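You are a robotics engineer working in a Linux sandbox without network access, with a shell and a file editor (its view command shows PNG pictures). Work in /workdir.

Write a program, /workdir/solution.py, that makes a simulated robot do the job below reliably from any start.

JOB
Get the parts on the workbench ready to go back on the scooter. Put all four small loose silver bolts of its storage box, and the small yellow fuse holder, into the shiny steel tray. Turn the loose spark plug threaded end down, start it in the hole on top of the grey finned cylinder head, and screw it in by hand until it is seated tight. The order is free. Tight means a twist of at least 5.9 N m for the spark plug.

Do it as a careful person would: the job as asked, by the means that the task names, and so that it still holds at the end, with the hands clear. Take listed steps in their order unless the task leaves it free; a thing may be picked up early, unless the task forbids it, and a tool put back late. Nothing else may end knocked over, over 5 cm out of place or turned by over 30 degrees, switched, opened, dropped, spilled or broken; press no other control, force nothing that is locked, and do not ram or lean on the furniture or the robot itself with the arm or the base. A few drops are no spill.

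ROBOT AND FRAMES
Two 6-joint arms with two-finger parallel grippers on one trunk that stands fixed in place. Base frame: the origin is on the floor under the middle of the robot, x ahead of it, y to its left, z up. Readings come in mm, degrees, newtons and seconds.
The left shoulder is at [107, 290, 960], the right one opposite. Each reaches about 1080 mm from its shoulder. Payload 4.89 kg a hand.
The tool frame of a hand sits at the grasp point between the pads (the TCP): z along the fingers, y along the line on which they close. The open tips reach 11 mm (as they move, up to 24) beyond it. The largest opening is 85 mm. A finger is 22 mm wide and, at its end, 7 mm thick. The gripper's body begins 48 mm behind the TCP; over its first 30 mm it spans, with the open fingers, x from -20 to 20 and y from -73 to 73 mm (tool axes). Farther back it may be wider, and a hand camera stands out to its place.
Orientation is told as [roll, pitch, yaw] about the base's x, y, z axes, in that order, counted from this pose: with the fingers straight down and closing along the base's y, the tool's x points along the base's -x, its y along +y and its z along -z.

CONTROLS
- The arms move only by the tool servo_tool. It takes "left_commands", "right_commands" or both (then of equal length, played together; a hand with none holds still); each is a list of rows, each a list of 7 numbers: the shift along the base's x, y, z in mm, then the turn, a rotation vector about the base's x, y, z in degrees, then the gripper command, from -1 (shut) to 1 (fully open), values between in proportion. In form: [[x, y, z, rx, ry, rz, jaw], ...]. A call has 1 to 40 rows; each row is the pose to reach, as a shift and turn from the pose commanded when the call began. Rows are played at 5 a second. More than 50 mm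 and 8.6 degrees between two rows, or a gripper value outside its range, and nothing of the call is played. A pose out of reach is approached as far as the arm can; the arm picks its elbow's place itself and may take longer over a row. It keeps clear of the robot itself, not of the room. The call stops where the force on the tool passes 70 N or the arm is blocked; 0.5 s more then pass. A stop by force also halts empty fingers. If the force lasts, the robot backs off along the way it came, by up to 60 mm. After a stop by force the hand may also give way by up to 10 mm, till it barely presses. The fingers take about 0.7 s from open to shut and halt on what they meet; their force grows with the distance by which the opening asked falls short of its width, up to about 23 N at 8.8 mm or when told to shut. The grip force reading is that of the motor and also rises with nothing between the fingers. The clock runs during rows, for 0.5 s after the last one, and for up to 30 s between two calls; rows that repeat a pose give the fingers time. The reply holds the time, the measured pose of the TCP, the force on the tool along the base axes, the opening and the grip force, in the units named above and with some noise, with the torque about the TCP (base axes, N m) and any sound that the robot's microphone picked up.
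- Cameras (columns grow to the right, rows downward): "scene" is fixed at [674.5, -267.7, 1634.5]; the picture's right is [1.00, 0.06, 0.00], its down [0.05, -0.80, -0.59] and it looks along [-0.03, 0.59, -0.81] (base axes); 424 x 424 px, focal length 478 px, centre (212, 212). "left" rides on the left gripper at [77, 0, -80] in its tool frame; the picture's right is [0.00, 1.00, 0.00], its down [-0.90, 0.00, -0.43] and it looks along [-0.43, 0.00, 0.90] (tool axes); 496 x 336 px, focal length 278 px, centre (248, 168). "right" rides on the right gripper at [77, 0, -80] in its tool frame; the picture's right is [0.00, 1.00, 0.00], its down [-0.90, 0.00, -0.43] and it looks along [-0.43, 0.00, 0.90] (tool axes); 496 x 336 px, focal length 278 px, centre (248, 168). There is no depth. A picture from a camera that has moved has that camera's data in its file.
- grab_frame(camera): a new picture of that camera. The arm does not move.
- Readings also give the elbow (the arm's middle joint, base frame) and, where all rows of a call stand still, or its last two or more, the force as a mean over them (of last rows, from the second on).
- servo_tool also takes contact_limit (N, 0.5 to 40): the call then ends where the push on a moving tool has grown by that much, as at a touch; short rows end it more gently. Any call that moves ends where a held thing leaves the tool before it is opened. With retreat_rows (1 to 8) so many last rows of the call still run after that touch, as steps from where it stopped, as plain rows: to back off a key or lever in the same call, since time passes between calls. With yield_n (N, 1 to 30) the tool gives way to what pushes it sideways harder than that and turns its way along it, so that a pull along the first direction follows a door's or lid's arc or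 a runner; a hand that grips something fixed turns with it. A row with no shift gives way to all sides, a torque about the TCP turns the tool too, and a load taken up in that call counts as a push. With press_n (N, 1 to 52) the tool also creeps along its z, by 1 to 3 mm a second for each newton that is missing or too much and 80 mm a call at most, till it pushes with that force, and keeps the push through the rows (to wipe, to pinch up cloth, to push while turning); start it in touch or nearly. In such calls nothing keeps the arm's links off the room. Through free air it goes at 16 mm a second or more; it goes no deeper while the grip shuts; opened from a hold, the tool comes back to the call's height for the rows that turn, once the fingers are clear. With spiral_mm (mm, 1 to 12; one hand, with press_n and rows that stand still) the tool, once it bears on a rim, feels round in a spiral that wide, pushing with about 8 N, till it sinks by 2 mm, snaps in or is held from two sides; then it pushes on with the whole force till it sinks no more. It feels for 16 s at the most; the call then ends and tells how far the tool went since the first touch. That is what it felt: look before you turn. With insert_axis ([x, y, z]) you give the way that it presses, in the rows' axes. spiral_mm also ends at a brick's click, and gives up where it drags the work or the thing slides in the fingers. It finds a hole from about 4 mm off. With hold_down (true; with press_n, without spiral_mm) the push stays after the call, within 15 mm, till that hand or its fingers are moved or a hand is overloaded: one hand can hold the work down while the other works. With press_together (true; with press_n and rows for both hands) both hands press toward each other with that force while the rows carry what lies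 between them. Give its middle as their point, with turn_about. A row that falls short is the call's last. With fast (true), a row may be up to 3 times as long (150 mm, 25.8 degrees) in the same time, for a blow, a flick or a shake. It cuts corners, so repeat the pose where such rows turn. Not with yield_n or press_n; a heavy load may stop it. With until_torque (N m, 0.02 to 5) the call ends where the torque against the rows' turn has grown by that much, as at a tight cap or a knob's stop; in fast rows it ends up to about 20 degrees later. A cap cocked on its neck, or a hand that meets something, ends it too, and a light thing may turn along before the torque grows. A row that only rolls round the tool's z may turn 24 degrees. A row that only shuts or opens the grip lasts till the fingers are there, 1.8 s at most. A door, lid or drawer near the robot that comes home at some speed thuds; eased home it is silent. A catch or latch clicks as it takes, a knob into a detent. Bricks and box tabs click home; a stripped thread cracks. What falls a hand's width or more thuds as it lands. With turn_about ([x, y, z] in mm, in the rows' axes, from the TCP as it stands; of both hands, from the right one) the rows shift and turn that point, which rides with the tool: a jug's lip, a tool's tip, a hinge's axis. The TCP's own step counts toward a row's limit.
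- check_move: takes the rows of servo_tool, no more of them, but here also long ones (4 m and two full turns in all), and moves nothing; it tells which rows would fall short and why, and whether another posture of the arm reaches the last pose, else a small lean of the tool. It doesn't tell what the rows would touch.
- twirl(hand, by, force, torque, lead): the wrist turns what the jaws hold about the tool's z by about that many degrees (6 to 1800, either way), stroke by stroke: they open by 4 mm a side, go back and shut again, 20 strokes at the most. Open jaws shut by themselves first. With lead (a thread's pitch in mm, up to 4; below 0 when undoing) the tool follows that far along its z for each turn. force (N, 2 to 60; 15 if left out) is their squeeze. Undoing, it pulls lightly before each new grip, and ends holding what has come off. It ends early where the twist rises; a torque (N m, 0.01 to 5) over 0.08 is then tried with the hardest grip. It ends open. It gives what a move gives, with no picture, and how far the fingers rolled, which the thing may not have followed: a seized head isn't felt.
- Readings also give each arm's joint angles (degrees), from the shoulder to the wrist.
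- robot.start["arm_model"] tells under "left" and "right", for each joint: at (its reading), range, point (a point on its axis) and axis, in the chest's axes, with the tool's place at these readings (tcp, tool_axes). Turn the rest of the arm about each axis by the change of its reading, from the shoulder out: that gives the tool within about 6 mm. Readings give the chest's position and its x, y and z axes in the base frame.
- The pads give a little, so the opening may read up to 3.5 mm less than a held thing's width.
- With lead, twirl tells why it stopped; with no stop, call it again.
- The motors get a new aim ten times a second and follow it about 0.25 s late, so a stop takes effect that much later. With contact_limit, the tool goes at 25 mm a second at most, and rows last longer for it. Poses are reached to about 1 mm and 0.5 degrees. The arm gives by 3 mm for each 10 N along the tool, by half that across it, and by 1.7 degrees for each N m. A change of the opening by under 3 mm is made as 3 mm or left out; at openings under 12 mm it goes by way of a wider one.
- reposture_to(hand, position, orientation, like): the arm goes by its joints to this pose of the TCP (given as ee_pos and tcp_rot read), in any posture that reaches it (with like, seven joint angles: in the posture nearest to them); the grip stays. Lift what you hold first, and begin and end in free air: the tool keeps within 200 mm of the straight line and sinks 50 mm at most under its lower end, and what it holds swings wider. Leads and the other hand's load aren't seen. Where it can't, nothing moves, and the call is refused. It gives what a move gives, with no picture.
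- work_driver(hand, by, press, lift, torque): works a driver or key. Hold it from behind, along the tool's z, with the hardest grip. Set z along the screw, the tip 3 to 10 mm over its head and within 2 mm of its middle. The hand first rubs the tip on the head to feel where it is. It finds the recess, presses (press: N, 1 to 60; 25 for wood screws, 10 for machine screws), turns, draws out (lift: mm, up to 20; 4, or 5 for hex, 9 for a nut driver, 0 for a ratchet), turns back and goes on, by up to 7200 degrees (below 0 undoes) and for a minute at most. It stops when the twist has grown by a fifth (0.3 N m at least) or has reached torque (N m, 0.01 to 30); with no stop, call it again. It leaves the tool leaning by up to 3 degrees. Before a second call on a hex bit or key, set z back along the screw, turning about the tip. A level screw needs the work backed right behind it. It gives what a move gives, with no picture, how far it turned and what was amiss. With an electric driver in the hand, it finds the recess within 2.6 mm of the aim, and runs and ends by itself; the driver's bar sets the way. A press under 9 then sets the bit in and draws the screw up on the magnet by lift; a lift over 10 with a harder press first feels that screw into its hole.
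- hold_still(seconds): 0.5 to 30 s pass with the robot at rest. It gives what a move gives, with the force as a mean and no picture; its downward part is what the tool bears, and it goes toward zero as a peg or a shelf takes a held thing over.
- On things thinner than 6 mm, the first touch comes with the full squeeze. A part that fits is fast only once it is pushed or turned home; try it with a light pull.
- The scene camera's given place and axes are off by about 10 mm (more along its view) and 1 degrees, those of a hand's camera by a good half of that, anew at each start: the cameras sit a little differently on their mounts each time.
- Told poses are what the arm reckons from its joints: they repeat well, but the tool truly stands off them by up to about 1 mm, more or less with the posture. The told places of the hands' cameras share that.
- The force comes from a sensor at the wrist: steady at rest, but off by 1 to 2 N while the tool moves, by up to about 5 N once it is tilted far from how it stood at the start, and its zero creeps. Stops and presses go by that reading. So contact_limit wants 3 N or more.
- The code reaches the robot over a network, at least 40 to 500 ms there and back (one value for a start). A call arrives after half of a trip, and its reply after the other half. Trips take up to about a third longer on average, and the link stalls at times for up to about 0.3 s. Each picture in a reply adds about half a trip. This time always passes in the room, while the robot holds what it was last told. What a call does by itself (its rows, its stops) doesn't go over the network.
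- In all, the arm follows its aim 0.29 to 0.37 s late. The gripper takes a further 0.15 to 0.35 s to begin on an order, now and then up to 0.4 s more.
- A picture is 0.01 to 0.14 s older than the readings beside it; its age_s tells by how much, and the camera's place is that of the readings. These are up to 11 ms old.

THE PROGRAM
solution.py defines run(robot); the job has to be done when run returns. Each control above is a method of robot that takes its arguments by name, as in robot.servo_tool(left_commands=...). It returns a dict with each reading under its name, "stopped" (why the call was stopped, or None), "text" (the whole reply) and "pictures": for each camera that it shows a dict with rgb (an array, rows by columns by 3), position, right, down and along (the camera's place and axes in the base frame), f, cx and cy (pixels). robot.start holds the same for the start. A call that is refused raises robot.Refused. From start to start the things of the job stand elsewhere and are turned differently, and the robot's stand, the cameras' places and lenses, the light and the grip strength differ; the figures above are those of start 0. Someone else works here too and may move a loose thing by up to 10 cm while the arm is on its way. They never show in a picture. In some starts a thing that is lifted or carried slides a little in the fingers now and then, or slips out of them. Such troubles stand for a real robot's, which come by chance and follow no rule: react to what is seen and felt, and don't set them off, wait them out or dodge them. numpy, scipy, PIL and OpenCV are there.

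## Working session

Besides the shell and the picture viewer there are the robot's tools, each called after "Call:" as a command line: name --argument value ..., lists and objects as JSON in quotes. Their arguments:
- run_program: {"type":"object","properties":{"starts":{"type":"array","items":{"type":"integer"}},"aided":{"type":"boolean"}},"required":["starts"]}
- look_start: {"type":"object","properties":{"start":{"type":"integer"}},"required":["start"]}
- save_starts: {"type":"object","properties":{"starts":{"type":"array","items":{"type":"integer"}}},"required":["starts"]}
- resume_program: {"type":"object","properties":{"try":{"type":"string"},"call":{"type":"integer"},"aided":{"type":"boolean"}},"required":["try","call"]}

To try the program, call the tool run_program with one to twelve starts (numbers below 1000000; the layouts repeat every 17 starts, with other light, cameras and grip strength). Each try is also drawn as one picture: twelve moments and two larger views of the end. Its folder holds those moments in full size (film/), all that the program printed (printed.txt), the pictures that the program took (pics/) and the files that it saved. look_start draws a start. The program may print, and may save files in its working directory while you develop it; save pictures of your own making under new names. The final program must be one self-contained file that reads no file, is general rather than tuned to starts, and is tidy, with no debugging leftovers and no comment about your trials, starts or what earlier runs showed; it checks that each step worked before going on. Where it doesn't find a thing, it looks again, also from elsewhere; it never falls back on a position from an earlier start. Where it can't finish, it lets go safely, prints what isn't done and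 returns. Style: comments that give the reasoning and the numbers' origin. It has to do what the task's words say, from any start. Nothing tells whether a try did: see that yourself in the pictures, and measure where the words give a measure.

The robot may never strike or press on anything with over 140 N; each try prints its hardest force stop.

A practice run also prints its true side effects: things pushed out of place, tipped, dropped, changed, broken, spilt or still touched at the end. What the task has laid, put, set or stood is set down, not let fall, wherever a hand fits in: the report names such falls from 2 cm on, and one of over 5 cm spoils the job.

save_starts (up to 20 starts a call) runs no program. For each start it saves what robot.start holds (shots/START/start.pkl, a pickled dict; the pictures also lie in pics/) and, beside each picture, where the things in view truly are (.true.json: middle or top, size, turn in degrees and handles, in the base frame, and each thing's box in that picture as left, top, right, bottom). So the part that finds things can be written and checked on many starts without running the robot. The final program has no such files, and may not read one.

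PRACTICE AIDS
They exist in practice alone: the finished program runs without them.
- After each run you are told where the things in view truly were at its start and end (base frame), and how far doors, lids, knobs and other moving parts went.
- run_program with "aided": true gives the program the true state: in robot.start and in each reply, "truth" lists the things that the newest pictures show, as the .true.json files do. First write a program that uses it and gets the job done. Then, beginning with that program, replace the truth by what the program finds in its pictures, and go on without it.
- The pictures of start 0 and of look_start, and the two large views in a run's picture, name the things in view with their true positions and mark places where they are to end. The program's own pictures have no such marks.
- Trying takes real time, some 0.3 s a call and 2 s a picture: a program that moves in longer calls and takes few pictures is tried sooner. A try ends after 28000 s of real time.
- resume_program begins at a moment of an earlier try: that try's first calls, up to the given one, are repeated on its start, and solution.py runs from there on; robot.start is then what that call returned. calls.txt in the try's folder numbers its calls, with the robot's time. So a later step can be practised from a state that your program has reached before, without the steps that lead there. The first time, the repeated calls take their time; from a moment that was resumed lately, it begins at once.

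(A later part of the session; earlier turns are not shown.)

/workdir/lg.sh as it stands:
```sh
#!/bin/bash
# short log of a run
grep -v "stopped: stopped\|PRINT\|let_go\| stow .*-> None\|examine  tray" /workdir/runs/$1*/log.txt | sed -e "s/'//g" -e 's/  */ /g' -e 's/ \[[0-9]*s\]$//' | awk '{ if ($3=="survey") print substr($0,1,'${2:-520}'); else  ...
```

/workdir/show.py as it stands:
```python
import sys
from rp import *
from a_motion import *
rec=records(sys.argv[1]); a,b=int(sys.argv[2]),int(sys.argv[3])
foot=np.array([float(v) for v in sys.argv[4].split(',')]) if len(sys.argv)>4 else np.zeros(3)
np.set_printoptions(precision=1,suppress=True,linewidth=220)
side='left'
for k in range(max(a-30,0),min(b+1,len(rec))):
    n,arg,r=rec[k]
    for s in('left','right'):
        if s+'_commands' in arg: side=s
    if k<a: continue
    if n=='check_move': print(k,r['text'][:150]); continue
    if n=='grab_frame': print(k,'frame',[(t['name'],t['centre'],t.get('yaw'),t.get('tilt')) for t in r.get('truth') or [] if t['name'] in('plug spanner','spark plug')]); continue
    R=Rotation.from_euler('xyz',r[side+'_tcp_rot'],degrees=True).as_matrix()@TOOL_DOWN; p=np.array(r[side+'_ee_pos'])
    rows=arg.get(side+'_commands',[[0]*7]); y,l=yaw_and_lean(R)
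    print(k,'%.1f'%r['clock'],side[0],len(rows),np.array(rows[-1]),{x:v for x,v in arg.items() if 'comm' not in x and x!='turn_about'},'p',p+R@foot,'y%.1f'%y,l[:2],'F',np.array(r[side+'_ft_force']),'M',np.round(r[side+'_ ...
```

```bash
cd /workdir; ./lg.sh 060_start533 700; echo; ./lg.sh 060_start537 330 | head -40; echo;  ./lg.sh 060_start520 330 | head -16; echo;  ./lg.sh 060_start513 330 | head -22
```

```text
 89.7 #71 survey 799.7669054809486 [(head, F(1.04 [650.5 169.5 897.8] 0)), (tray, F(0.95 [472.5 114.5 824.8] 171)), (spanner, F(1.19 [740.5 456.5 810.8] 90)), (fuse, F(1.02 [249. 167. 809.8] 295)), (plug, F(1.10 [418. 229.5 808.8] 1)), (bolt, F(0.72 [230.8 236.3 808.8] None)), (bolt, F(0.88 [351.7 -7.3 808.8] 88)), (bolt, F(0.89 [321. 72. 808.8] 88)), (bolt, F(0.87 [299.7 115.2 808.8] None))]
 138.5 #84 sight_hole (,,) [650.5 169.5 897.8] -> ([650.5 169.4 897.8],0.1)
 145.0 #88 examine plug F(1.10 [418. 229.5 808.8] 1) -> F(1.15 [418. 229. 808.8] 1)
 166.8 #99 pick Opt(0.1 left 36 [426. 229.1 825.9] yaw 1 lean [0. 0.]) (8,21) -> None
 178.4 #108 lower [457.9 -31.3 825.9] 18 -> True
 178.4 #108 lay_plug_out F(1.15 [418. 229. 808.8] 1) [650.5 169.4 897.8] -> F(1.00 [450. -30. 808.8] -9)
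 182.7 #113 examine plug F(1.00 [450. -30. 808.8] -9) -> F(1.19 [450.5 -30. 808.8] 352)
 201.9 #122 pick Opt(6.4 left 30 [425.6 -26.5 824.9] yaw 172 lean [44.6 -6.3]) (8,13) -> None
 214.1 #128 heard: thud
 214.1 #128 stand_up Hold([70.6 0.3 70.8] [28.4 0. 53.6]) ([632.8 170.6 980.7],) !! Lost it slipped out of the left hand at [433. -19. 982.]
 214.1 #128 start_thread [650.5 169.4 897.8] Hold([70.6 0.3 70.8] [28.4 0. 53.6]) !! Lost it slipped out of the left hand at [433. -19. 982.]
 215.4 #129 heard: thud
 298.4 #198 survey 799.7669054809486 [(head, F(1.04 [650.5 169.5 897.8] 0)), (tray, F(1.00 [473. 115. 824.8] 171)), (spanner, F(1.17 [741. 457. 810.8] 90)), (fuse, F(1.02 [248. 167.5 809.8] 296)), (plug, F(0.99 [380.5 -19. 808.8] 4)), (bolt, F(0.80 [231.6 235.3 808.8] None)), (bolt, F(0.88 [299.8 114.7 808.8] None)), (bolt, F(0.89 [320.2 71.6 808.8] 91)), (bolt, F(0.62 [993.5 43.5 808.8] None))]
 350.0 #212 sight_hole (,,) [650.5 169.5 897.8] -> ([650.4 169.4 898.1],0.1)
 356.6 #216 examine plug F(0.99 [380.5 -19. 808.8] 4) -> F(1.08 [380.5 -19.5 808.8] 5)
 371.8 #224 pick Opt(0.3 left 36 [388.5 -18.8 825.9] yaw 5 lean [0. 0.]) (8,21) -> None
 383.9 #232 lower [389.5 -38. 825.9] 18 -> True
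 383.9 #232 lay_plug_out F(1.08 [380.5 -19.5 808.8] 5) [650.4 169.4 897.8] -> F(1.00 [390. -30. 808.8] -94)
 388.3 #237 examine plug F(1.00 [390. -30. 808.8] -94) -> F(1.19 [391. -30. 808.8] 267)
 406.2 #244 pick Opt(6.4 left 30 [392.3 -4.9 824.9] yaw 87 lean [ -2.4 -44.9]) (8,13) -> None
 417.4 #250 stand_up Hold([70.6 -0.7 70.8] [28.6 -0. 53.4]) ([633. 169.9 980.8],) -> None
 433.7 #260 start_thread [650.4 169.4 897.8] Hold([70.6 -0.7 70.8] [28.6 -0. 53.4]) -> True
 454.1 #272 plug_top [650.4 169.4 897.8] -> 962.1
 601.7 #337 plug_top [649.8 169.6 897.8] -> 952.0
 722.4 #400 find_corners -> 102.6
 733.8 #406 plug_top [649.8 169.7 897.8] -> 944.2
 733.8 #406 run_down [650.4 169.4 897.8] -> ([649.8 169.7 897.8],102.6)
 741.4 #414 examine spanner F(1.17 [741. 457. 810.8] 90) -> F(1.12 [740. 456. 810.8] 90)
 762.1 #424 pick Opt(0.0 left 24 [733.7 430. 831.4] yaw -88 lean [14.5 28.1]) (9,15) -> None
 776.0 #432 raise_spanner Hold([91.6 0. 40.1] [83.8 -0. 59.4]) -> Hold([91.6 0. 40.1] [114.5 0. 61.2])
 797.5 #446 fit_socket Hold([91.6 0. 40.1] [114.5 0. 61.2]) [649.8 169.7 897.8] 102.6 -> 12.3
 827.9 #465 lever [649.8 169.7 897.8] 12.3 -> (7.5,-3.1)
 844.3 #472 pull_spanner Hold([91.6 0. 40.1] [114.5 0. 61.2]) [649.8 169.7 897.8] -3.1 -> None
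 863.7 #483 lower [725. 412. 830.] -> True
 863.7 #483 lay_spanner Hold([91.6 0. 40.1] [114.5 0. 61.2]) F(1.17 [741. 457. 810.8] 90) -> None
 881.8 #494 examine fuse F(1.02 [248. 167.5 809.8] 296) -> F(1.01 [248. 167. 809.8] 294)
 892.9 #502 pick Opt(0.1 left 38 [245.6 172.5 825.9] yaw -66 lean [0. 0.]) (4,25) -> None
 906.3 #512 lower [467.8 97.6 830.3] 6 -> True
 932.5 #526 examine bolt F(0.89 [320.2 71.6 808.8] 91) -> F(1.00 [320.2 71.6 808.8] 90)
 940.8 #532 pick Opt(0.2 left 36 [320.2 71.6 825.9] yaw -90 lean [0. 0.]) (4,25) -> None
 952.4 #542 lower [509.4 90.2 830.5] 6 -> True
 969.9 #552 examine bolt F(0.88 [299.8 114.7 808.8] None) -> F(1.00 [303.5 112.6 808.8] None)
 980.9 #561 pick Opt(0.0 left 36 [303.5 112.6 825.9] yaw -52 lean [0. 0.]) (4,25) -> None
 992.6 #571 lower [515.5 126.4 829.7] 6 -> True
1010.0 #582 examine bolt F(0.80 [231.6 235.3 808.8] None) -> F(1.00 [224.7 233.2 808.8] -165)
1019.9 #588 pick Opt(2.8 left 36 [230.7 234.8 827.9] yaw 15 lean [-14.5 -3.8]) (4,25) -> None
1033.6 #598 lower [431.2 133.4 831.9] 6 -> True
1081.4 #627 examine bolt F(0.62 [993.5 43.5 808.8] None) !! Trouble the left arm was stopped at [970. 67. 926.]: stopped in row 1 (left hand): the force on the tool passed its limit at 125 N (the read
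1081.4 #627 stow bolt F(0.62 [993.5 43.5 808.8] None) ((0,-18),(-21,0),(21,-8)) 170.8 !! Trouble the left arm was stopped at [970. 67. 926.]: stopped in row 1 (left hand): the force on the tool passed
1170.9 #698 survey 799.7669054809486 [(head, F(1.04 [650.5 169.5 897.8] 0)), (seated plug, F(1.00 [649.8 169.7 897.8] 0)), (tray, F(0.94 [473. 114. 824.8] 171)), (spanner, F(1.19 [732. 464. 810.8] 88))]
1283.5 #767 survey 799.7669054809486 [(head, F(1.04 [650.5 169.5 897.8] 0)), (seated plug, F(1.00 [649.8 169.7 897.8] 0)), (tray, F(0.92 [473. 115. 824.8] 170)), (spanner, F(1.19 [732. 465. 810.8] 88))]
1399.3 #836 survey 799.7669054809486 [(head, F(1.04 [650.5 169.5 897.8] 0)), (seated plug, F(1.00 [649.8 169.7 897.8] 0)), (tray, F(0.97 [473. 114. 824.8] 171)), (spanner, F(1.20 [732. 464. 810.8] 88))]
1399.3 #836 tidy_up -> (bolts not in the tray: 1)
1432.5 #837 END

 104.4 #71 survey 799.1221016706407 [(head, F(1.10 [799. -81. 897.1] 0)), (tray, F(1.06 [ 599. -116.5 824.1] 167)), (spanner, F(1.23 [890. 206.5 810.1] 89)), (fuse, F(0.99 [551. 65. 809.1] 302)), (plug, F(1.13 [566.5 -21.5 808.1] -1)), (bolt, F(0.89 [ 469.1 -178.7 808.1] 90)), (bolt, F(0.87 [ 499. -258.5 808.1] 92)), (bolt, F(0.
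 156.2 #84 sight_hole (,,) [799. -81. 897.1] -> ([799.5 -80.8 896.6],0.8)
 162.2 #88 examine plug F(1.13 [566.5 -21.5 808.1] -1) -> F(1.25 [567. -21.5 808.1] 1)
 177.7 #95 pick Opt(3.2 right 17 [553. -21.7 825.2] yaw 1 lean [0. 0.]) (8,21) !! Trouble the fingers met something 23 mm over [553. -22. 825.]
 177.7 #95 lay_plug_out F(1.25 [567. -21.5 808.1] 1) [799.5 -80.8 897.1] !! Trouble the fingers met something 23 mm over [553. -22. 825.]
 277.5 #166 survey 799.1221016706407 [(head, F(1.10 [799. -81. 897.1] 0)), (tray, F(1.05 [513. -81.5 824.1] 166)), (spanner, F(1.21 [890. 206.5 810.1] 90)), (fuse, F(0.99 [551.5 63. 809.1] 299)), (plug, F(1.13 [566.5 -21.5 808.1] -1)), (bolt, F(0.91 [ 469.6 -179. 808.1] 87)), (bolt, F(0.91 [485.4 14.9 808.1] None)), (bolt, F(0.8
 330.4 #180 sight_hole (,,) [799. -81. 897.1] -> ([799.4 -80.8 896.4],0.9)
 336.1 #184 examine plug F(1.13 [566.5 -21.5 808.1] -1) -> F(1.21 [567. -21. 808.1] -1)
 336.1 #184 lay_plug_out F(1.21 [567. -21. 808.1] -1) [799.4 -80.8 897.1] !! Trouble the fingers have no room at the plug
 439.8 #252 survey 799.1221016706407 [(head, F(1.10 [799. -81. 897.1] 0)), (tray, F(1.01 [513. -81.5 824.1] 166)), (spanner, F(1.22 [890. 207.5 810.1] 90)), (fuse, F(1.00 [551. 65. 809.1] 301)), (plug, F(1.11 [567. -20.5 808.1] 1)), (bolt, F(0.91 [ 469.3 -178.7 808.1] 91)), (bolt, F(0.88 [ 498.3 -259.2 808.1] 90)), (bolt, F(0.90
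 492.7 #266 sight_hole (,,) [799. -81. 897.1] -> ([799.3 -80.9 896.6],0.8)
 498.7 #270 examine plug F(1.11 [567. -20.5 808.1] 1) -> F(1.21 [567.5 -21.5 808.1] 1)
 515.7 #280 pick Opt(8.5 right 26 [587.5 -21.2 827.5] yaw 1 lean [-30. -0.5]) (8,21) !! Trouble the fingers met something 16 mm over [588. -21. 827.]
 515.7 #280 lay_plug_out F(1.21 [567.5 -21.5 808.1] 1) [799.3 -80.9 897.1] !! Trouble the fingers met something 16 mm over [588. -21. 827.]
 618.8 #351 survey 799.1221016706407 [(head, F(1.10 [799. -81. 897.1] 0)), (tray, F(1.02 [512. -82.5 824.1] 166)), (spanner, F(1.23 [890. 207.5 810.1] 89)), (fuse, F(1.03 [551.5 63. 809.1] 299)), (plug, F(1.13 [566.5 -21.5 808.1] -1)), (bolt, F(0.89 [ 469.1 -179. 808.1] 91)), (bolt, F(0.91 [485.8 14.3 808.1] None)), (bolt, F(0.8
 670.2 #364 sight_hole (,,) [799. -81. 897.1] -> ([799.5 -80.8 896.5],0.8)
 675.9 #368 examine plug F(1.13 [566.5 -21.5 808.1] -1) -> F(1.22 [567. -21. 808.1] -1)
 690.2 #376 pick Opt(3.5 right 26 [575. -21.1 825.2] yaw -1 lean [0. 0.]) (8,21) !! Trouble the fingers met something 23 mm over [575. -21. 825.]
 690.2 #376 lay_plug_out F(1.22 [567. -21. 808.1] -1) [799.5 -80.8 897.1] !! Trouble the fingers met something 23 mm over [575. -21. 825.]
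 789.5 #446 survey 799.1221016706407 [(head, F(1.10 [799. -81. 897.1] 0)), (tray, F(1.02 [511. -83.5 824.1] 166)), (spanner, F(1.21 [891. 207.5 810.1] 90)), (fuse, F(0.98 [550.5 65. 809.1] 301)), (plug, F(1.10 [566.5 -21.5 808.1] -1)), (bolt, F(0.91 [ 469.4 -178.3 808.1] 90)), (bolt, F(0.87 [ 499.2 -257.8 808.1] 89)), (bolt, F(0
 845.4 #461 sight_hole (,,) [799. -81. 897.1] -> ([799.4 -80.9 896.2],0.8)
 851.2 #465 examine plug F(1.10 [566.5 -21.5 808.1] -1) -> F(1.21 [567. -21.5 808.1] 0)
 865.6 #472 pick Opt(5.7 right 17 [559.2 -21.5 827.2] yaw -0 lean [-15. 0.]) (8,21) !! Trouble the fingers met something 19 mm over [559. -22. 827.]
 865.6 #472 lay_plug_out F(1.21 [567. -21.5 808.1] 0) [799.4 -80.9 897.1] !! Trouble the fingers met something 19 mm over [559. -22. 827.]
 891.2 #485 examine fuse F(0.98 [550.5 65. 809.1] 301) -> F(1.07 [551. 65. 809.1] 301)
 902.6 #491 pick Opt(0.1 left 38 [547.9 70.1 825.2] yaw -59 lean [0. 0.]) (4,25) -> None
 918.4 #501 lower [504.6 -98. 828.1] 6 -> True
 958.7 #519 examine bolt F(0.91 [484.5 12.8 808.1] None) -> F(1.00 [488.1 14.9 808.1] None)
 971.5 #528 pick Opt(0.1 right 36 [488.1 14.9 825.2] yaw 60 lean [0. 0.]) (4,25) -> None
 988.1 #539 lower [ 545.5 -110. 829. ] 6 -> True
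1009.0 #551 examine bolt F(0.91 [ 469.4 -178.3 808.1] 90) -> F(1.00 [ 468.8 -179.2 808.1] 89)
1020.0 #559 pick Opt(0.3 right 36 [ 468.8 -179.2 825.2] yaw 89 lean [0. 0.]) (4,25) -> None
1032.4 #569 lower [554.6 -75.7 829.2] 6 -> True
1052.8 #579 examine bolt F(0.87 [ 499.2 -257.8 808.1] 89) -> F(1.00 [ 499.3 -258.7 808.1] 89)
1064.1 #587 pick Opt(0.3 right 36 [ 499.3 -258.7 825.2] yaw 89 lean [0. 0.]) (4,25) -> None
1082.0 #598 lower [474.4 -54.8 829.4] 6 -> True
1105.6 #610 examine bolt F(0.82 [483.3 209.1 808.1] None) -> F(1.00 [488.2 208.3 808.1] None)
1114.7 #616 pick Opt(0.0 left 36 [488.2 208.3 825.2] yaw -26 lean [0. 0.]) (4,25) -> None
1128.8 #626 lower [515. -65.1 829.6] 6 -> True
1135.5 #631 tidy_up -> ()

 84.2 #71 survey 800.1833485684677 [(head, F(1.08 [800.5 -81. 898.2] 0)), (tray, F(1.05 [ 601. -116.5 825.2] 167)), (spanner, F(1.22 [891. 207.5 811.2] 89)), (fuse, F(0.99 [551.5 65. 810.2] 302)), (plug, F(1.12 [568. -21. 809.2] 1)), (bolt, F(0.89 [ 470.8 -177.4 809.2] 89)), (bolt, F(0.80 [486.1 211.4 809.2] None)), (bolt, F(0.8
 133.8 #84 sight_hole (,,) [800.5 -81. 898.2] -> ([800.6 -81. 898.7],0.2)
 140.1 #89 examine plug F(1.12 [568. -21. 809.2] 1) -> F(1.29 [569. -21. 809.2] 1)
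 155.4 #98 pick Opt(3.2 right 17 [555. -21.2 826.3] yaw 1 lean [0. 0.]) (8,21) -> None
 162.4 #105 lower [436. -60.7 826.3] 18 -> False
 162.4 #105 lay_plug_out F(1.29 [569. -21. 809.2] 1) [800.6 -81. 898.2] !! Trouble the plug does not come to lie
 173.9 #115 lower [555.5 -21.3 825.8] 22 -> True
 260.8 #185 survey 800.1833485684677 [(head, F(1.08 [800.5 -81. 898.2] 0)), (tray, F(1.05 [510.5 -94.5 825.2] 167)), (spanner, F(1.22 [891.5 207.5 811.2] 89)), (fuse, F(0.96 [552. 64. 810.2] 300)), (plug, F(1.12 [568. -21.5 809.2] 2)), (bolt, F(0.83 [485.3 210.4 809.2] None)), (bolt, F(0.91 [485.2 13.9 809.2] None)), (bolt, F(0.
 313.2 #201 sight_hole (,,) [800.5 -81. 898.2] -> ([800.4 -80.9 899. ],0.2)
 319.6 #206 examine plug F(1.12 [568. -21.5 809.2] 2) -> F(1.25 [569. -21. 809.2] 2)
 337.4 #215 pick Opt(5.2 right 36 [589. -20.3 828.6] yaw 2 lean [-30. -1.]) (8,21) -> None
 350.7 #225 lower [448.5 140. 828.6] 18 -> True
 350.7 #225 lay_plug_out F(1.25 [569. -21. 809.2] 2) [800.4 -80.9 898.2] -> F(1.00 [450. 120. 809.2] 94)
 355.6 #230 examine plug F(1.00 [450. 120. 809.2] 94) -> F(1.26 [451. 112.5 809.2] 94)
 375.1 #239 pick Opt(8.2 right 30 [452.8 87.4 825.3] yaw -86 lean [-3.1 44.9]) (8,13) -> None
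 388.2 #245 stand_up Hold([70.7 0.1 70.7] [28.7 0. 53.4]) ([787.9 -93. 981.2],) -> None

 122.1 #71 survey 799.3513896756853 [(head, F(1.03 [800. -80. 897.4] 0)), (tray, F(1.07 [ 599.5 -169.5 824.4] 90)), (spanner, F(1.21 [891.5 206.5 810.4] 90)), (fuse, F(0.98 [439.5 -50. 809.4] 338)), (plug, F(1.14 [567.5 -20. 808.4] 1)), (bolt, F(0.93 [ 702.3 -152.8 808.4] None)), (bolt, F(0.90 [ 469.7 -177.5 808.4] 87)), (bolt, 
 177.1 #84 sight_hole (,,) [800. -80. 897.4] -> ([800. -79.9 896.9],0.1)
 184.2 #88 examine plug F(1.14 [567.5 -20. 808.4] 1) -> F(1.21 [567.5 -20. 808.4] 1)
 204.6 #95 pick Opt(8.2 right 30 [542.4 -20.4 824.5] yaw -179 lean [45. 0.8]) (8,13) -> None
 219.9 #103 stand_up Hold([70.5 -0.1 71. ] [28.2 0. 53.7]) ([787.3 -92.4 980.4],) -> None
 248.9 #118 start_thread [800. -79.9 897.4] Hold([70.5 -0.1 71. ] [28.2 0. 53.7]) -> False
 265.7 #126 lower [542.5 -20.4 825.2] 22 -> True
 384.5 #195 survey 799.3513896756853 [(head, F(1.03 [800. -80. 897.4] 0)), (tray, F(1.03 [ 599.5 -170.5 824.4] 90)), (spanner, F(1.18 [891.5 206.5 810.4] 89)), (fuse, F(0.98 [440. -50.5 809.4] 337)), (plug, F(1.13 [562. -24. 808.4] 3)), (bolt, F(0.92 [ 703.1 -153.6 808.4] None)), (bolt, F(0.89 [ 469.5 -176.8 808.4] 93)), (bolt, 
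 440.4 #208 sight_hole (,,) [800. -80. 897.4] -> ([800. -80. 897.1],0.1)
 447.6 #212 examine plug F(1.13 [562. -24. 808.4] 3) -> F(1.21 [563. -23.5 808.4] 4)
 469.2 #219 pick Opt(8.2 right 30 [537.9 -25.3 824.5] yaw -176 lean [44.9 3.1]) (8,13) -> None
 482.0 #225 stand_up Hold([70.5 0.6 71. ] [28.9 0. 54. ]) ([787.2 -92. 981. ],) -> None
 501.7 #235 start_thread [800. -80. 897.4] Hold([70.5 0.6 71. ] [28.9 0. 54. ]) -> True
 525.1 #246 plug_top [800. -80. 897.4] -> 962.1
 688.2 #311 plug_top [800.3 -80.3 897.4] -> 952.0
 830.9 #374 find_corners -> 90.1
 844.4 #380 plug_top [800.1 -80.3 897.4] -> 944.3
 844.4 #380 run_down [800. -80. 897.4] -> ([800.1 -80.3 897.4],90.1)
 860.8 #389 examine spanner F(1.18 [891.5 206.5 810.4] 89) -> F(1.22 [890.5 207.5 810.4] 90)
 883.1 #401 pick Opt(0.0 left 24 [884.5 181.4 831. ] yaw -87 lean [14.1 28.3]) (9,15) -> None
 899.3 #409 raise_spanner Hold([91.7 -0.1 39.9] [83.7 0. 60.1]) -> Hold([91.7 -0.1 39.9] [114.6 -0.2 61. ])
 928.7 #424 fit_socket Hold([91.7 -0.1 39.9] [114.6 -0.2 61. ]) [800.1 -80.3 897.4] 90.1 -> 0.4
```

View /workdir/runs/060_start533/film.png

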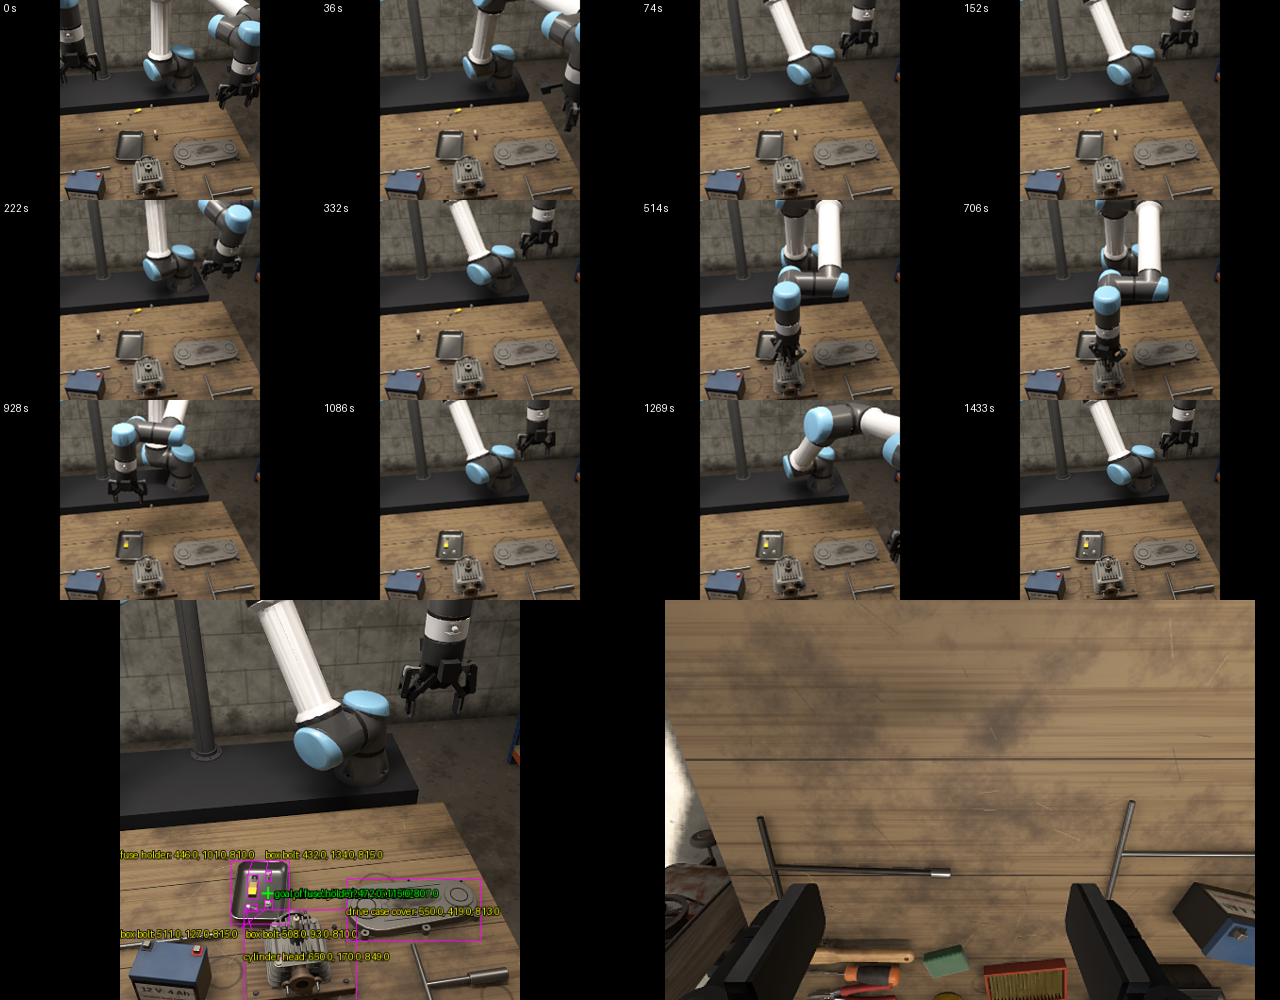

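```bash
cd /workdir && python show.py 060_start533 598 630 | cut -c1-200; echo; python show.py 060_start533 120 130 | cut -c1-200; echo; python show.py 060_start513 103 120 | cut -c1-200; cat dm.py mkrooms.py | head -60
```

```text
598 1033.6 l 1 [ 0.   0.  45.  -0.   0.  -0.1 -0.4] {} p [431.  133.8 878.8] y-99.2 [ 2.7 14.9] F [ 0.1 -0.5 -1.1] M [0.1, 0.06, -0.04] w 26.8 
599 every row is in reach
600 1035.0 l 1 [ 0.   0.  10.  -0.   0.  -0.  -0.4] {} p [431.2 133.8 888.4] y-99.2 [ 2.7 14.8] F [ 0.1 -0.1 -0.8] M [0.04, 0.06, -0.03] w 26.8 
601 1038.5 l 14 [-11.9 -10.4 127.1 -13.7  -9.5  89.5  -0.4] {} p [ 419.8  122.9 1015.4] y-9.3 [ 0.1 -0. ] F [-0.1  0.2 -0.8] M [-0.02, 0.04, -0.03] w 26.8 
602 1040.2 l 1 [0. 0. 0. 0. 0. 0. 1.] {} p [ 419.3  122.9 1015.4] y-9.3 [0. 0.] F [-0.1  0.  -0.5] M [0.01, 0.04, -0.03] w 85.2 
603 1041.3 l 1 [0 0 0 0 0 0 0] {'seconds': 0.5} p [ 419.3  122.9 1015.4] y-9.3 [0. 0.] F [ 0.2  0.5 -0.8] M [-0.05, 0.08, -0.03] w 85.2 
604 frame [('spark plug', [650.0, 170.0, 912.0], -88.0, 0)]
605 every row is in reach
606 1051.5 l 13 [534.3 -63.3 -55.4  -5.4 -19.3 -12.5   1. ] {} p [953.6  59.9 959.3] y-22.0 [18.3 -7.3] F [0.4 0.4 1.9] M [0.01, 0.17, -0.05] w 85.2 
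607 1052.7 l 2 [  0.   -0.3 -59.3  -0.2  -0.2   0.    1. ] {} p [953.3  59.  900.5] y-22.0 [18.8 -7.9] F [0.2 0.  2.3] M [0.07, 0.18, -0.04] w 85.2 
608 1053.7 l 1 [0 0 0 0 0 0 0] {'seconds': 0.5} p [953.4  59.  900.6] y-22.0 [18.8 -7.9] F [ 0.3 -0.1  2. ] M [0.09, 0.17, -0.03] w 85.2 
609 frame [('spark plug', [650.0, 170.0, 912.0], -88.0, 0)]
610 every row is in reach
611 1055.8 l 3 [-79.2  32.7  83.5   0.4   0.3   0.    1. ] {} p [874.9  92.1 983.8] y-22.0 [18.7 -7.4] F [0.9 0.2 1.2] M [0.04, 0.22, -0.07] w 85.2 
612 1056.8 l 1 [0 0 0 0 0 0 0] {'seconds': 0.5} p [874.9  92.  984.1] y-22.0 [18.6 -7.4] F [0.7 0.4 1.8] M [0.01, 0.22, -0.08] w 85.2 
613 frame [('spark plug', [650.0, 170.0, 912.0], -88.0, 0), ('plug spanner', [731.0, 465.0, 811.0], -1.0, 94)]
614 every row is in reach
615 1063.0 l 21 [ 46.8 -22.7 -18.  -50.8  20.4 150.4   1. ] {} p [920.9  69.5 965.8] y138.0 [18.5 -7.6] F [0.  0.1 1.5] M [0.04, 0.11, -0.04] w 85.2 
616 1064.3 l 2 [ 47.1 -19.1 -49.7   0.1  -0.    0.1   1. ] {} p [968.4  50.3 916.7] y137.9 [18.5 -7.6] F [0.3 0.4 1.9] M [0.0, 0.15, -0.05] w 85.2 
617 1065.2 l 1 [ -0.4   0.1 -10.6   0.1  -0.    0.2   1. ] {} p [967.6  50.7 906.1] y138.4 [18.6 -7.5] F [ 0.3 -0.1  1.6] M [0.08, 0.16, -0.03] w 85.2 
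618 1066.3 l 1 [0 0 0 0 0 0 0] {'seconds': 0.5} p [967.6  50.7 906.3] y138.4 [18.6 -7.5] F [ 0.5 -0.1  1.7] M [0.07, 0.18, -0.03] w 85.2 
619 frame [('spark plug', [650.0, 170.0, 912.0], -88.0, 0)]
620 every row is in reach
621 1068.6 l 1 [ 0.  0. 10. -0. -0. -0.  1.] {} p [967.6  50.5 915.4] y138.4 [18.6 -7.5] F [0.5 0.2 1.4] M [0.02, 0.17, -0.07] w 85.2 
622 1069.9 l 3 [-61.9  25.4  67.8  -0.   -0.   -0.    1. ] {} p [906.   76.2 983.1] y138.4 [18.8 -7.5] F [0.2 0.3 1.6] M [0.04, 0.16, -0.06] w 85.2 
623 1074.9 l 21 [  20.5   -0.2    0.    52.5  -21.1 -154.2    1. ] {} p [926.3  75.4 984. ] y-26.1 [18.7 -7.8] F [0.5 0.4 1.4] M [-0.01, 0.18, -0.07] w 85.2 
624 1077.8 l 11 [ 10.9   0.5  -0.8  27.6 -11.1 -80.6   1. ] {} p [937.7  76.1 983. ] y-112.2 [18.6 -7.6] F [0.1 0.1 1.9] M [0.05, 0.14, -0.04] w 85.2 
625 1079.1 l 1 [ 27.4 -11.2 -29.8   0.    0.1   0.2   1. ] {} p [965.1  64.6 953.2] y-111.5 [18.6 -7.3] F [0.8 0.2 1.8] M [0.03, 0.22, -0.06] w 85.2 
626 1080.2 l 2 [  0.    0.3 -50.   -0.    0.   -0.5   1. ] {} p [959.1  63.3 924.3] y-111.4 [16.3 -6.3] F [ 5.4 -9.3 34.1] M [1.01, 2.65, 0.46] w 85.2 
627 1081.4 l 1 [  6.    1.6 -21.1  -1.   -2.3  -0.6   1. ] {} p [970.4  67.3 925.9] y-109.7 [17.8 -4.1] F [ 3.5  2.7 14.6] M [-0.21, 0.75, -0.24] w 85.2 STOP
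628 1086.1 l 18 [-620.4  412.7  224.1  -14.2   15.9  108.7    1. ] {} p [ 352.6  471.4 1149.9] y-1.3 [1.9 3.7] F [ 0.2 -0.2 -0.5] M [0.04, 0.07, -0.02] w 85.2 
629 1087.1 l 1 [-2.6  8.6  0.1 -3.7  1.8  1.3  1. ] {} p [ 350.1  480.6 1149.7] y-0.1 [ 0.2 -0. ] F [ 0.7 -0.1 -0.4] M [0.04, 0.14, -0.04] w 85.2 
630 1088.6 l 4 [128.  -99.8 -49.2   0.   17.7   0.1   1. ] {} p [ 478.1  380.4 1100.4] y-0.0 [-18.    0.3] F [-1.1  0.  -1.1] M [0.0, -0.05, 0.0] w 85.2 

120 198.2 l 1 [-0.5  0.5 -0.9 -0.3 -0.3 -0.2 -0.3] {} p [425.1 -26.  852.1] y172.2 [44.6 -6.4] F [0.4 0.  4. ] M [0.05, 0.47, -0.07] w 29.6 
121 200.3 l 7 [  0.5  -0.5 -27.2   0.2   0.1  -0.1  -0.3] {'contact_limit': 4} p [425.9 -26.2 825.6] y172.2 [44.7 -6.3] F [ 0.2 -0.1  3.9] M [0.06, 0.41, -0.03] w 29.6 
122 201.9 l 1 [ 0.  0.  0.  0.  0.  0. -1.] {} p [425.8 -26.3 825.5] y172.0 [44.7 -5.9] F [0. 0. 4.] M [0.05, 0.41, -0.05] w 10.4 
123 every row is in reach
124 every row is in reach
125 210.2 l 33 [   0.     0.    57.1 -108.2   41.4  112.9   -1. ] {} p [425.8 -26.2 882.8] y-34.2 [ 37.6 -25.4] F [-0.5  0.1  4.1] M [0.26, 0.33, -0.01] w 10.4 
126 211.8 l 4 [ 0.  -0.1 -0.2 -0.1  0.6 30.8 -1. ] {} p [426.2 -26.5 881.9] y-3.0 [44.2 -2.7] F [ 0.  -0.3  3.6] M [0.05, 0.41, -0.02] w 10.4 
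127 213.4 l 3 [  0.   0. 100.   0.   0.   0.  -1.] {} p [426.  -26.3 982.2] y-3.1 [44.1 -2.8] F [ 0.4 -0.3  3.6] M [0.05, 0.41, -0.04] w 9.6 
128 214.1 l 7 [206.8 196.9  -0.3   0.2  -0.7  -0.1  -1. ] {} p [433.2 -19.4 981.8] y-3.2 [44.1 -2.8] F [0.2 0.2 3.6] M [0.0, 0.37, -0.08] w 0.0 STOP
129 215.4 l 1 [ 0.   0.   0.   0.   0.   0.  -0.7] {} p [433.1 -19.3 982. ] y-3.1 [44.1 -2.7] F [0.2 0.2 3.5] M [-0.02, 0.36, -0.07] w 12.8 
130 218.6 l 12 [-83.1 499.3 168.    1.5  44.2   2.9  -0.7] {} p [ 350.1  479.3 1149. ] y-0.0 [ 0.2 -0.4] F [ 0.5  0.1 -0.7] M [-0.01, 0.08, -0.01] w 12.8 

103 219.9 r 1 [ 0.1  0.3 -8.7 -0.1 -0.1 -0.  -1. ] {} p [786.9 -92.6 980.3] y44.3 [32.  31.4] F [-0.6 -0.3  0.7] M [-0.04, 0.01, 0.02] w 10.4 
104 221.1 r 1 [ 0.4  0.2  0.1 -0.1 -0.1 -0.  -1. ] {} p [787.6 -91.9 980.3] y44.5 [32.2 31.1] F [-0.2 -0.4  0. ] M [0.01, -0.01, 0.06] w 10.4 
105 222.4 r 1 [-0.3 -0.5  0.1  0.3  0.3 -0.  -1. ] {} p [787.  -92.6 980.3] y44.3 [31.9 31.5] F [-0.3 -0.4  0.1] M [0.02, -0.01, 0.04] w 10.4 
106 223.9 r 1 [0 0 0 0 0 0 0] {'seconds': 0.5} p [787.1 -92.5 980.3] y44.3 [32.  31.4] F [-0.4  0.   0.1] M [-0.02, -0.02, 0.01] w 10.4 
107 229.2 r 21 [  0.2   0.1 -30.9  -0.1  -0.1  -0.   -1. ] {'contact_limit': 4} p [787.5 -92.3 954. ] y44.3 [32.  31.4] F [-0.7 -0.6  1.1] M [0.05, -0.14, 0.01] w 10.4 STOP
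108 230.6 r 1 [0 0 0 0 0 0 0] {'seconds': 0.5} p [787.5 -92.3 954. ] y44.3 [32.  31.4] F [-0.5 -0.4  1.4] M [-0.01, -0.03, 0.04] w 10.4 
109 232.3 r 3 [ 0.   0.  -2.5  0.   0.   0.  -1. ] {} p [787.3 -92.4 953.8] y44.4 [32.1 31.7] F [-0.8 -0.3  4.4] M [0.05, -0.1, 0.01] w 10.4 
110 235.3 r 10 [  0.   0.   0.   0.   0. -40.  -1.] {} p [782.  -80.7 953.7] y4.3 [45.   3.6] F [-0.5 -0.4  4.9] M [0.12, -0.1, 0.11] w 10.4 
111 237.0 r 3 [ 0.  0.  3.  0.  0.  0. -1.] {} p [782.  -80.7 953.8] y4.3 [44.8  3.6] F [ 0.2 -0.8  1.7] M [0.09, -0.03, 0.09] w 10.4 
112 238.7 r 3 [ 0.  0.  3.  0.  0.  0. -1.] {} p [782.3 -80.8 956.9] y4.3 [44.7  3.6] F [-0.5 -0.3  0.2] M [0.05, 0.0, 0.03] w 10.4 
113 240.9 r 6 [  6.4 -10.2   5.1  -0.2  -0.1  39.9  -1. ] {} p [788.6 -90.6 963.3] y44.0 [32.3 31. ] F [-0.6  0.1 -0.4] M [0.0, -0.07, -0.04] w 10.4 
114 242.2 r 1 [ 0.1 -0.4 -1.3  0.1  0.1  0.4 -1. ] {} p [788.3 -91.4 960.8] y44.4 [32.1 31.3] F [-0.3 -0.1  0. ] M [0.01, -0.01, 0.01] w 10.4 
115 243.4 r 1 [ 0.4  0.4  1.2  0.1  0.1 -0.  -1. ] {} p [788.6 -90.7 962.4] y44.4 [32.1 31.3] F [-0.2 -0.5  0.1] M [0.03, 0.0, 0.05] w 10.4 
116 244.8 r 1 [0 0 0 0 0 0 0] {'seconds': 0.5} p [788.6 -90.7 962.6] y44.4 [32.1 31.3] F [ 0.  -0.5 -0.2] M [0.06, 0.01, 0.05] w 10.4 
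117 247.7 r 9 [  0.1  -0.3 -13.2   0.1   0.1  -0.   -1. ] {'contact_limit': 4} p [789.9 -91.3 949.9] y44.2 [32.1 31.8] F [2.1 1.5 1.9] M [0.17, -0.17, 0.05] w 10.4 
118 248.9 r 1 [-2.6 -1.1 30.5 -0.5  0.1 -0.  -1. ] {} p [786.5 -93.  978.7] y44.2 [31.8 30.9] F [-0.4 -0.5  0.1] M [0.03, -0.01, 0.02] w 10.4 
119 250.7 r 1 [ 0.   0.   8.5  0.   0.   0.  -1. ] {} p [786.7 -92.7 987.9] y44.3 [31.9 30.9] F [ 0.  -0.1 -0.3] M [0.0, -0.01, 0.02] w 10.4 
120 256.2 r 22 [-244.2   72.3   -0.7 -100.7  -42.2  102.    -1. ] {} p [542.  -20.1 987.7] y-179.1 [45.   0.9] F [ 0.3 -0.2  0.4] M [0.05, 0.09, 0.04] w 10.1 
import sys,pickle,cv2,numpy as np,glob
def load(n):
    return pickle.load(open(glob.glob(f'/workdir/runs/01[567]_start{n}/data.pkl')[0],'rb'))
ALL=[0,6,13,18,19,20,21,22,24,25,26,27,28,29,31,32,33,34,9,16,12]
def sheet(ims,cols,out,labels=None,scale=1):
    ims=[np.ascontiguousarray(cv2.resize(np.clip(i,0,255).astype(np.uint8),None,fx=scale,fy=scale,interpolation=cv2.INTER_CUBIC if scale>1 else cv2.INTER_AREA)) for i in ims]
    ims=[i if i.ndim==3 else cv2.cvtColor(i,cv2.COLOR_GRAY2RGB) for i in ims]
    if labels:
        for i,l in zip(ims,labels): cv2.putText(i,str(l),(3,13),0,0.45,(255,255,0),1)
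    h=max(i.shape[0] for i in ims); w=max(i.shape[1] for i in ims)
    ims=[cv2.copyMakeBorder(i,0,h-i.shape[0],0,w-i.shape[1],0) for i in ims]
    while len(ims)%cols: ims.append(np.zeros_like(ims[0]))
    cv2.imwrite(out,np.vstack([np.hstack(ims[r:r+cols]) for r in range(0,len(ims),cols)])[...,::-1])
sys.path.insert(0,'/workdir/src')
np.set_printoptions(precision=2,suppress=True,linewidth=160)
def views(n,tags=None):
    from b_views import View,Camera
    d=load(n); bench,M=pickle.load(open('/workdir/cal.pkl','rb'))[n]
    C={s:Camera() for s in M}; V=[]
    for s in d['shots']:
        v=View(s['pic'],C[s['side']],s['width']); v.shot=s; v.rgb=s['pic']['rgb'].astype(np.float32); V.append(v)
    for s in C: C[s].mount[:]=M[s]; C[s].learn_wood([v for v in V if v.camera is C[s] and v.shot['tag'] in('survey','calib')])
    return d,bench,[v for v in V if tags is None or v.shot['tag'] in tags]
def things(d,name): return [t for t in d['T'] if t['name']==name]
from rp import *
from i_job import *
import sys,os
class Fake:
    class Refused(Exception): pass
    def __init__(s,start): s.start=start
    def check_move(s,**k): return {'text':'ok'}
def load(run):
    start,room,bench,fixed=pickle.load(open(f'/workdir/rooms/{run}.pkl','rb'))
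    work=Workplace(Fake(start)); work.room,work.bench,work.fixed=room,bench,fixed; work.use=lambda arm:setattr(work,'arm',arm); return work
if __name__=='__main__':
    os.makedirs('rooms',exist_ok=True)
    for run in sys.argv[1:]:
        start=records(run)[0][2]; start={k:v for k,v in start.items() if k!='pictures'}
        work=Workplace(Fake(start)); restore(work,run); work.room.ways=None
        pickle.dump((start,work.room,work.bench,work.fixed),open(f'rooms/{run}.pkl','wb')); print(run,flush=True)
```

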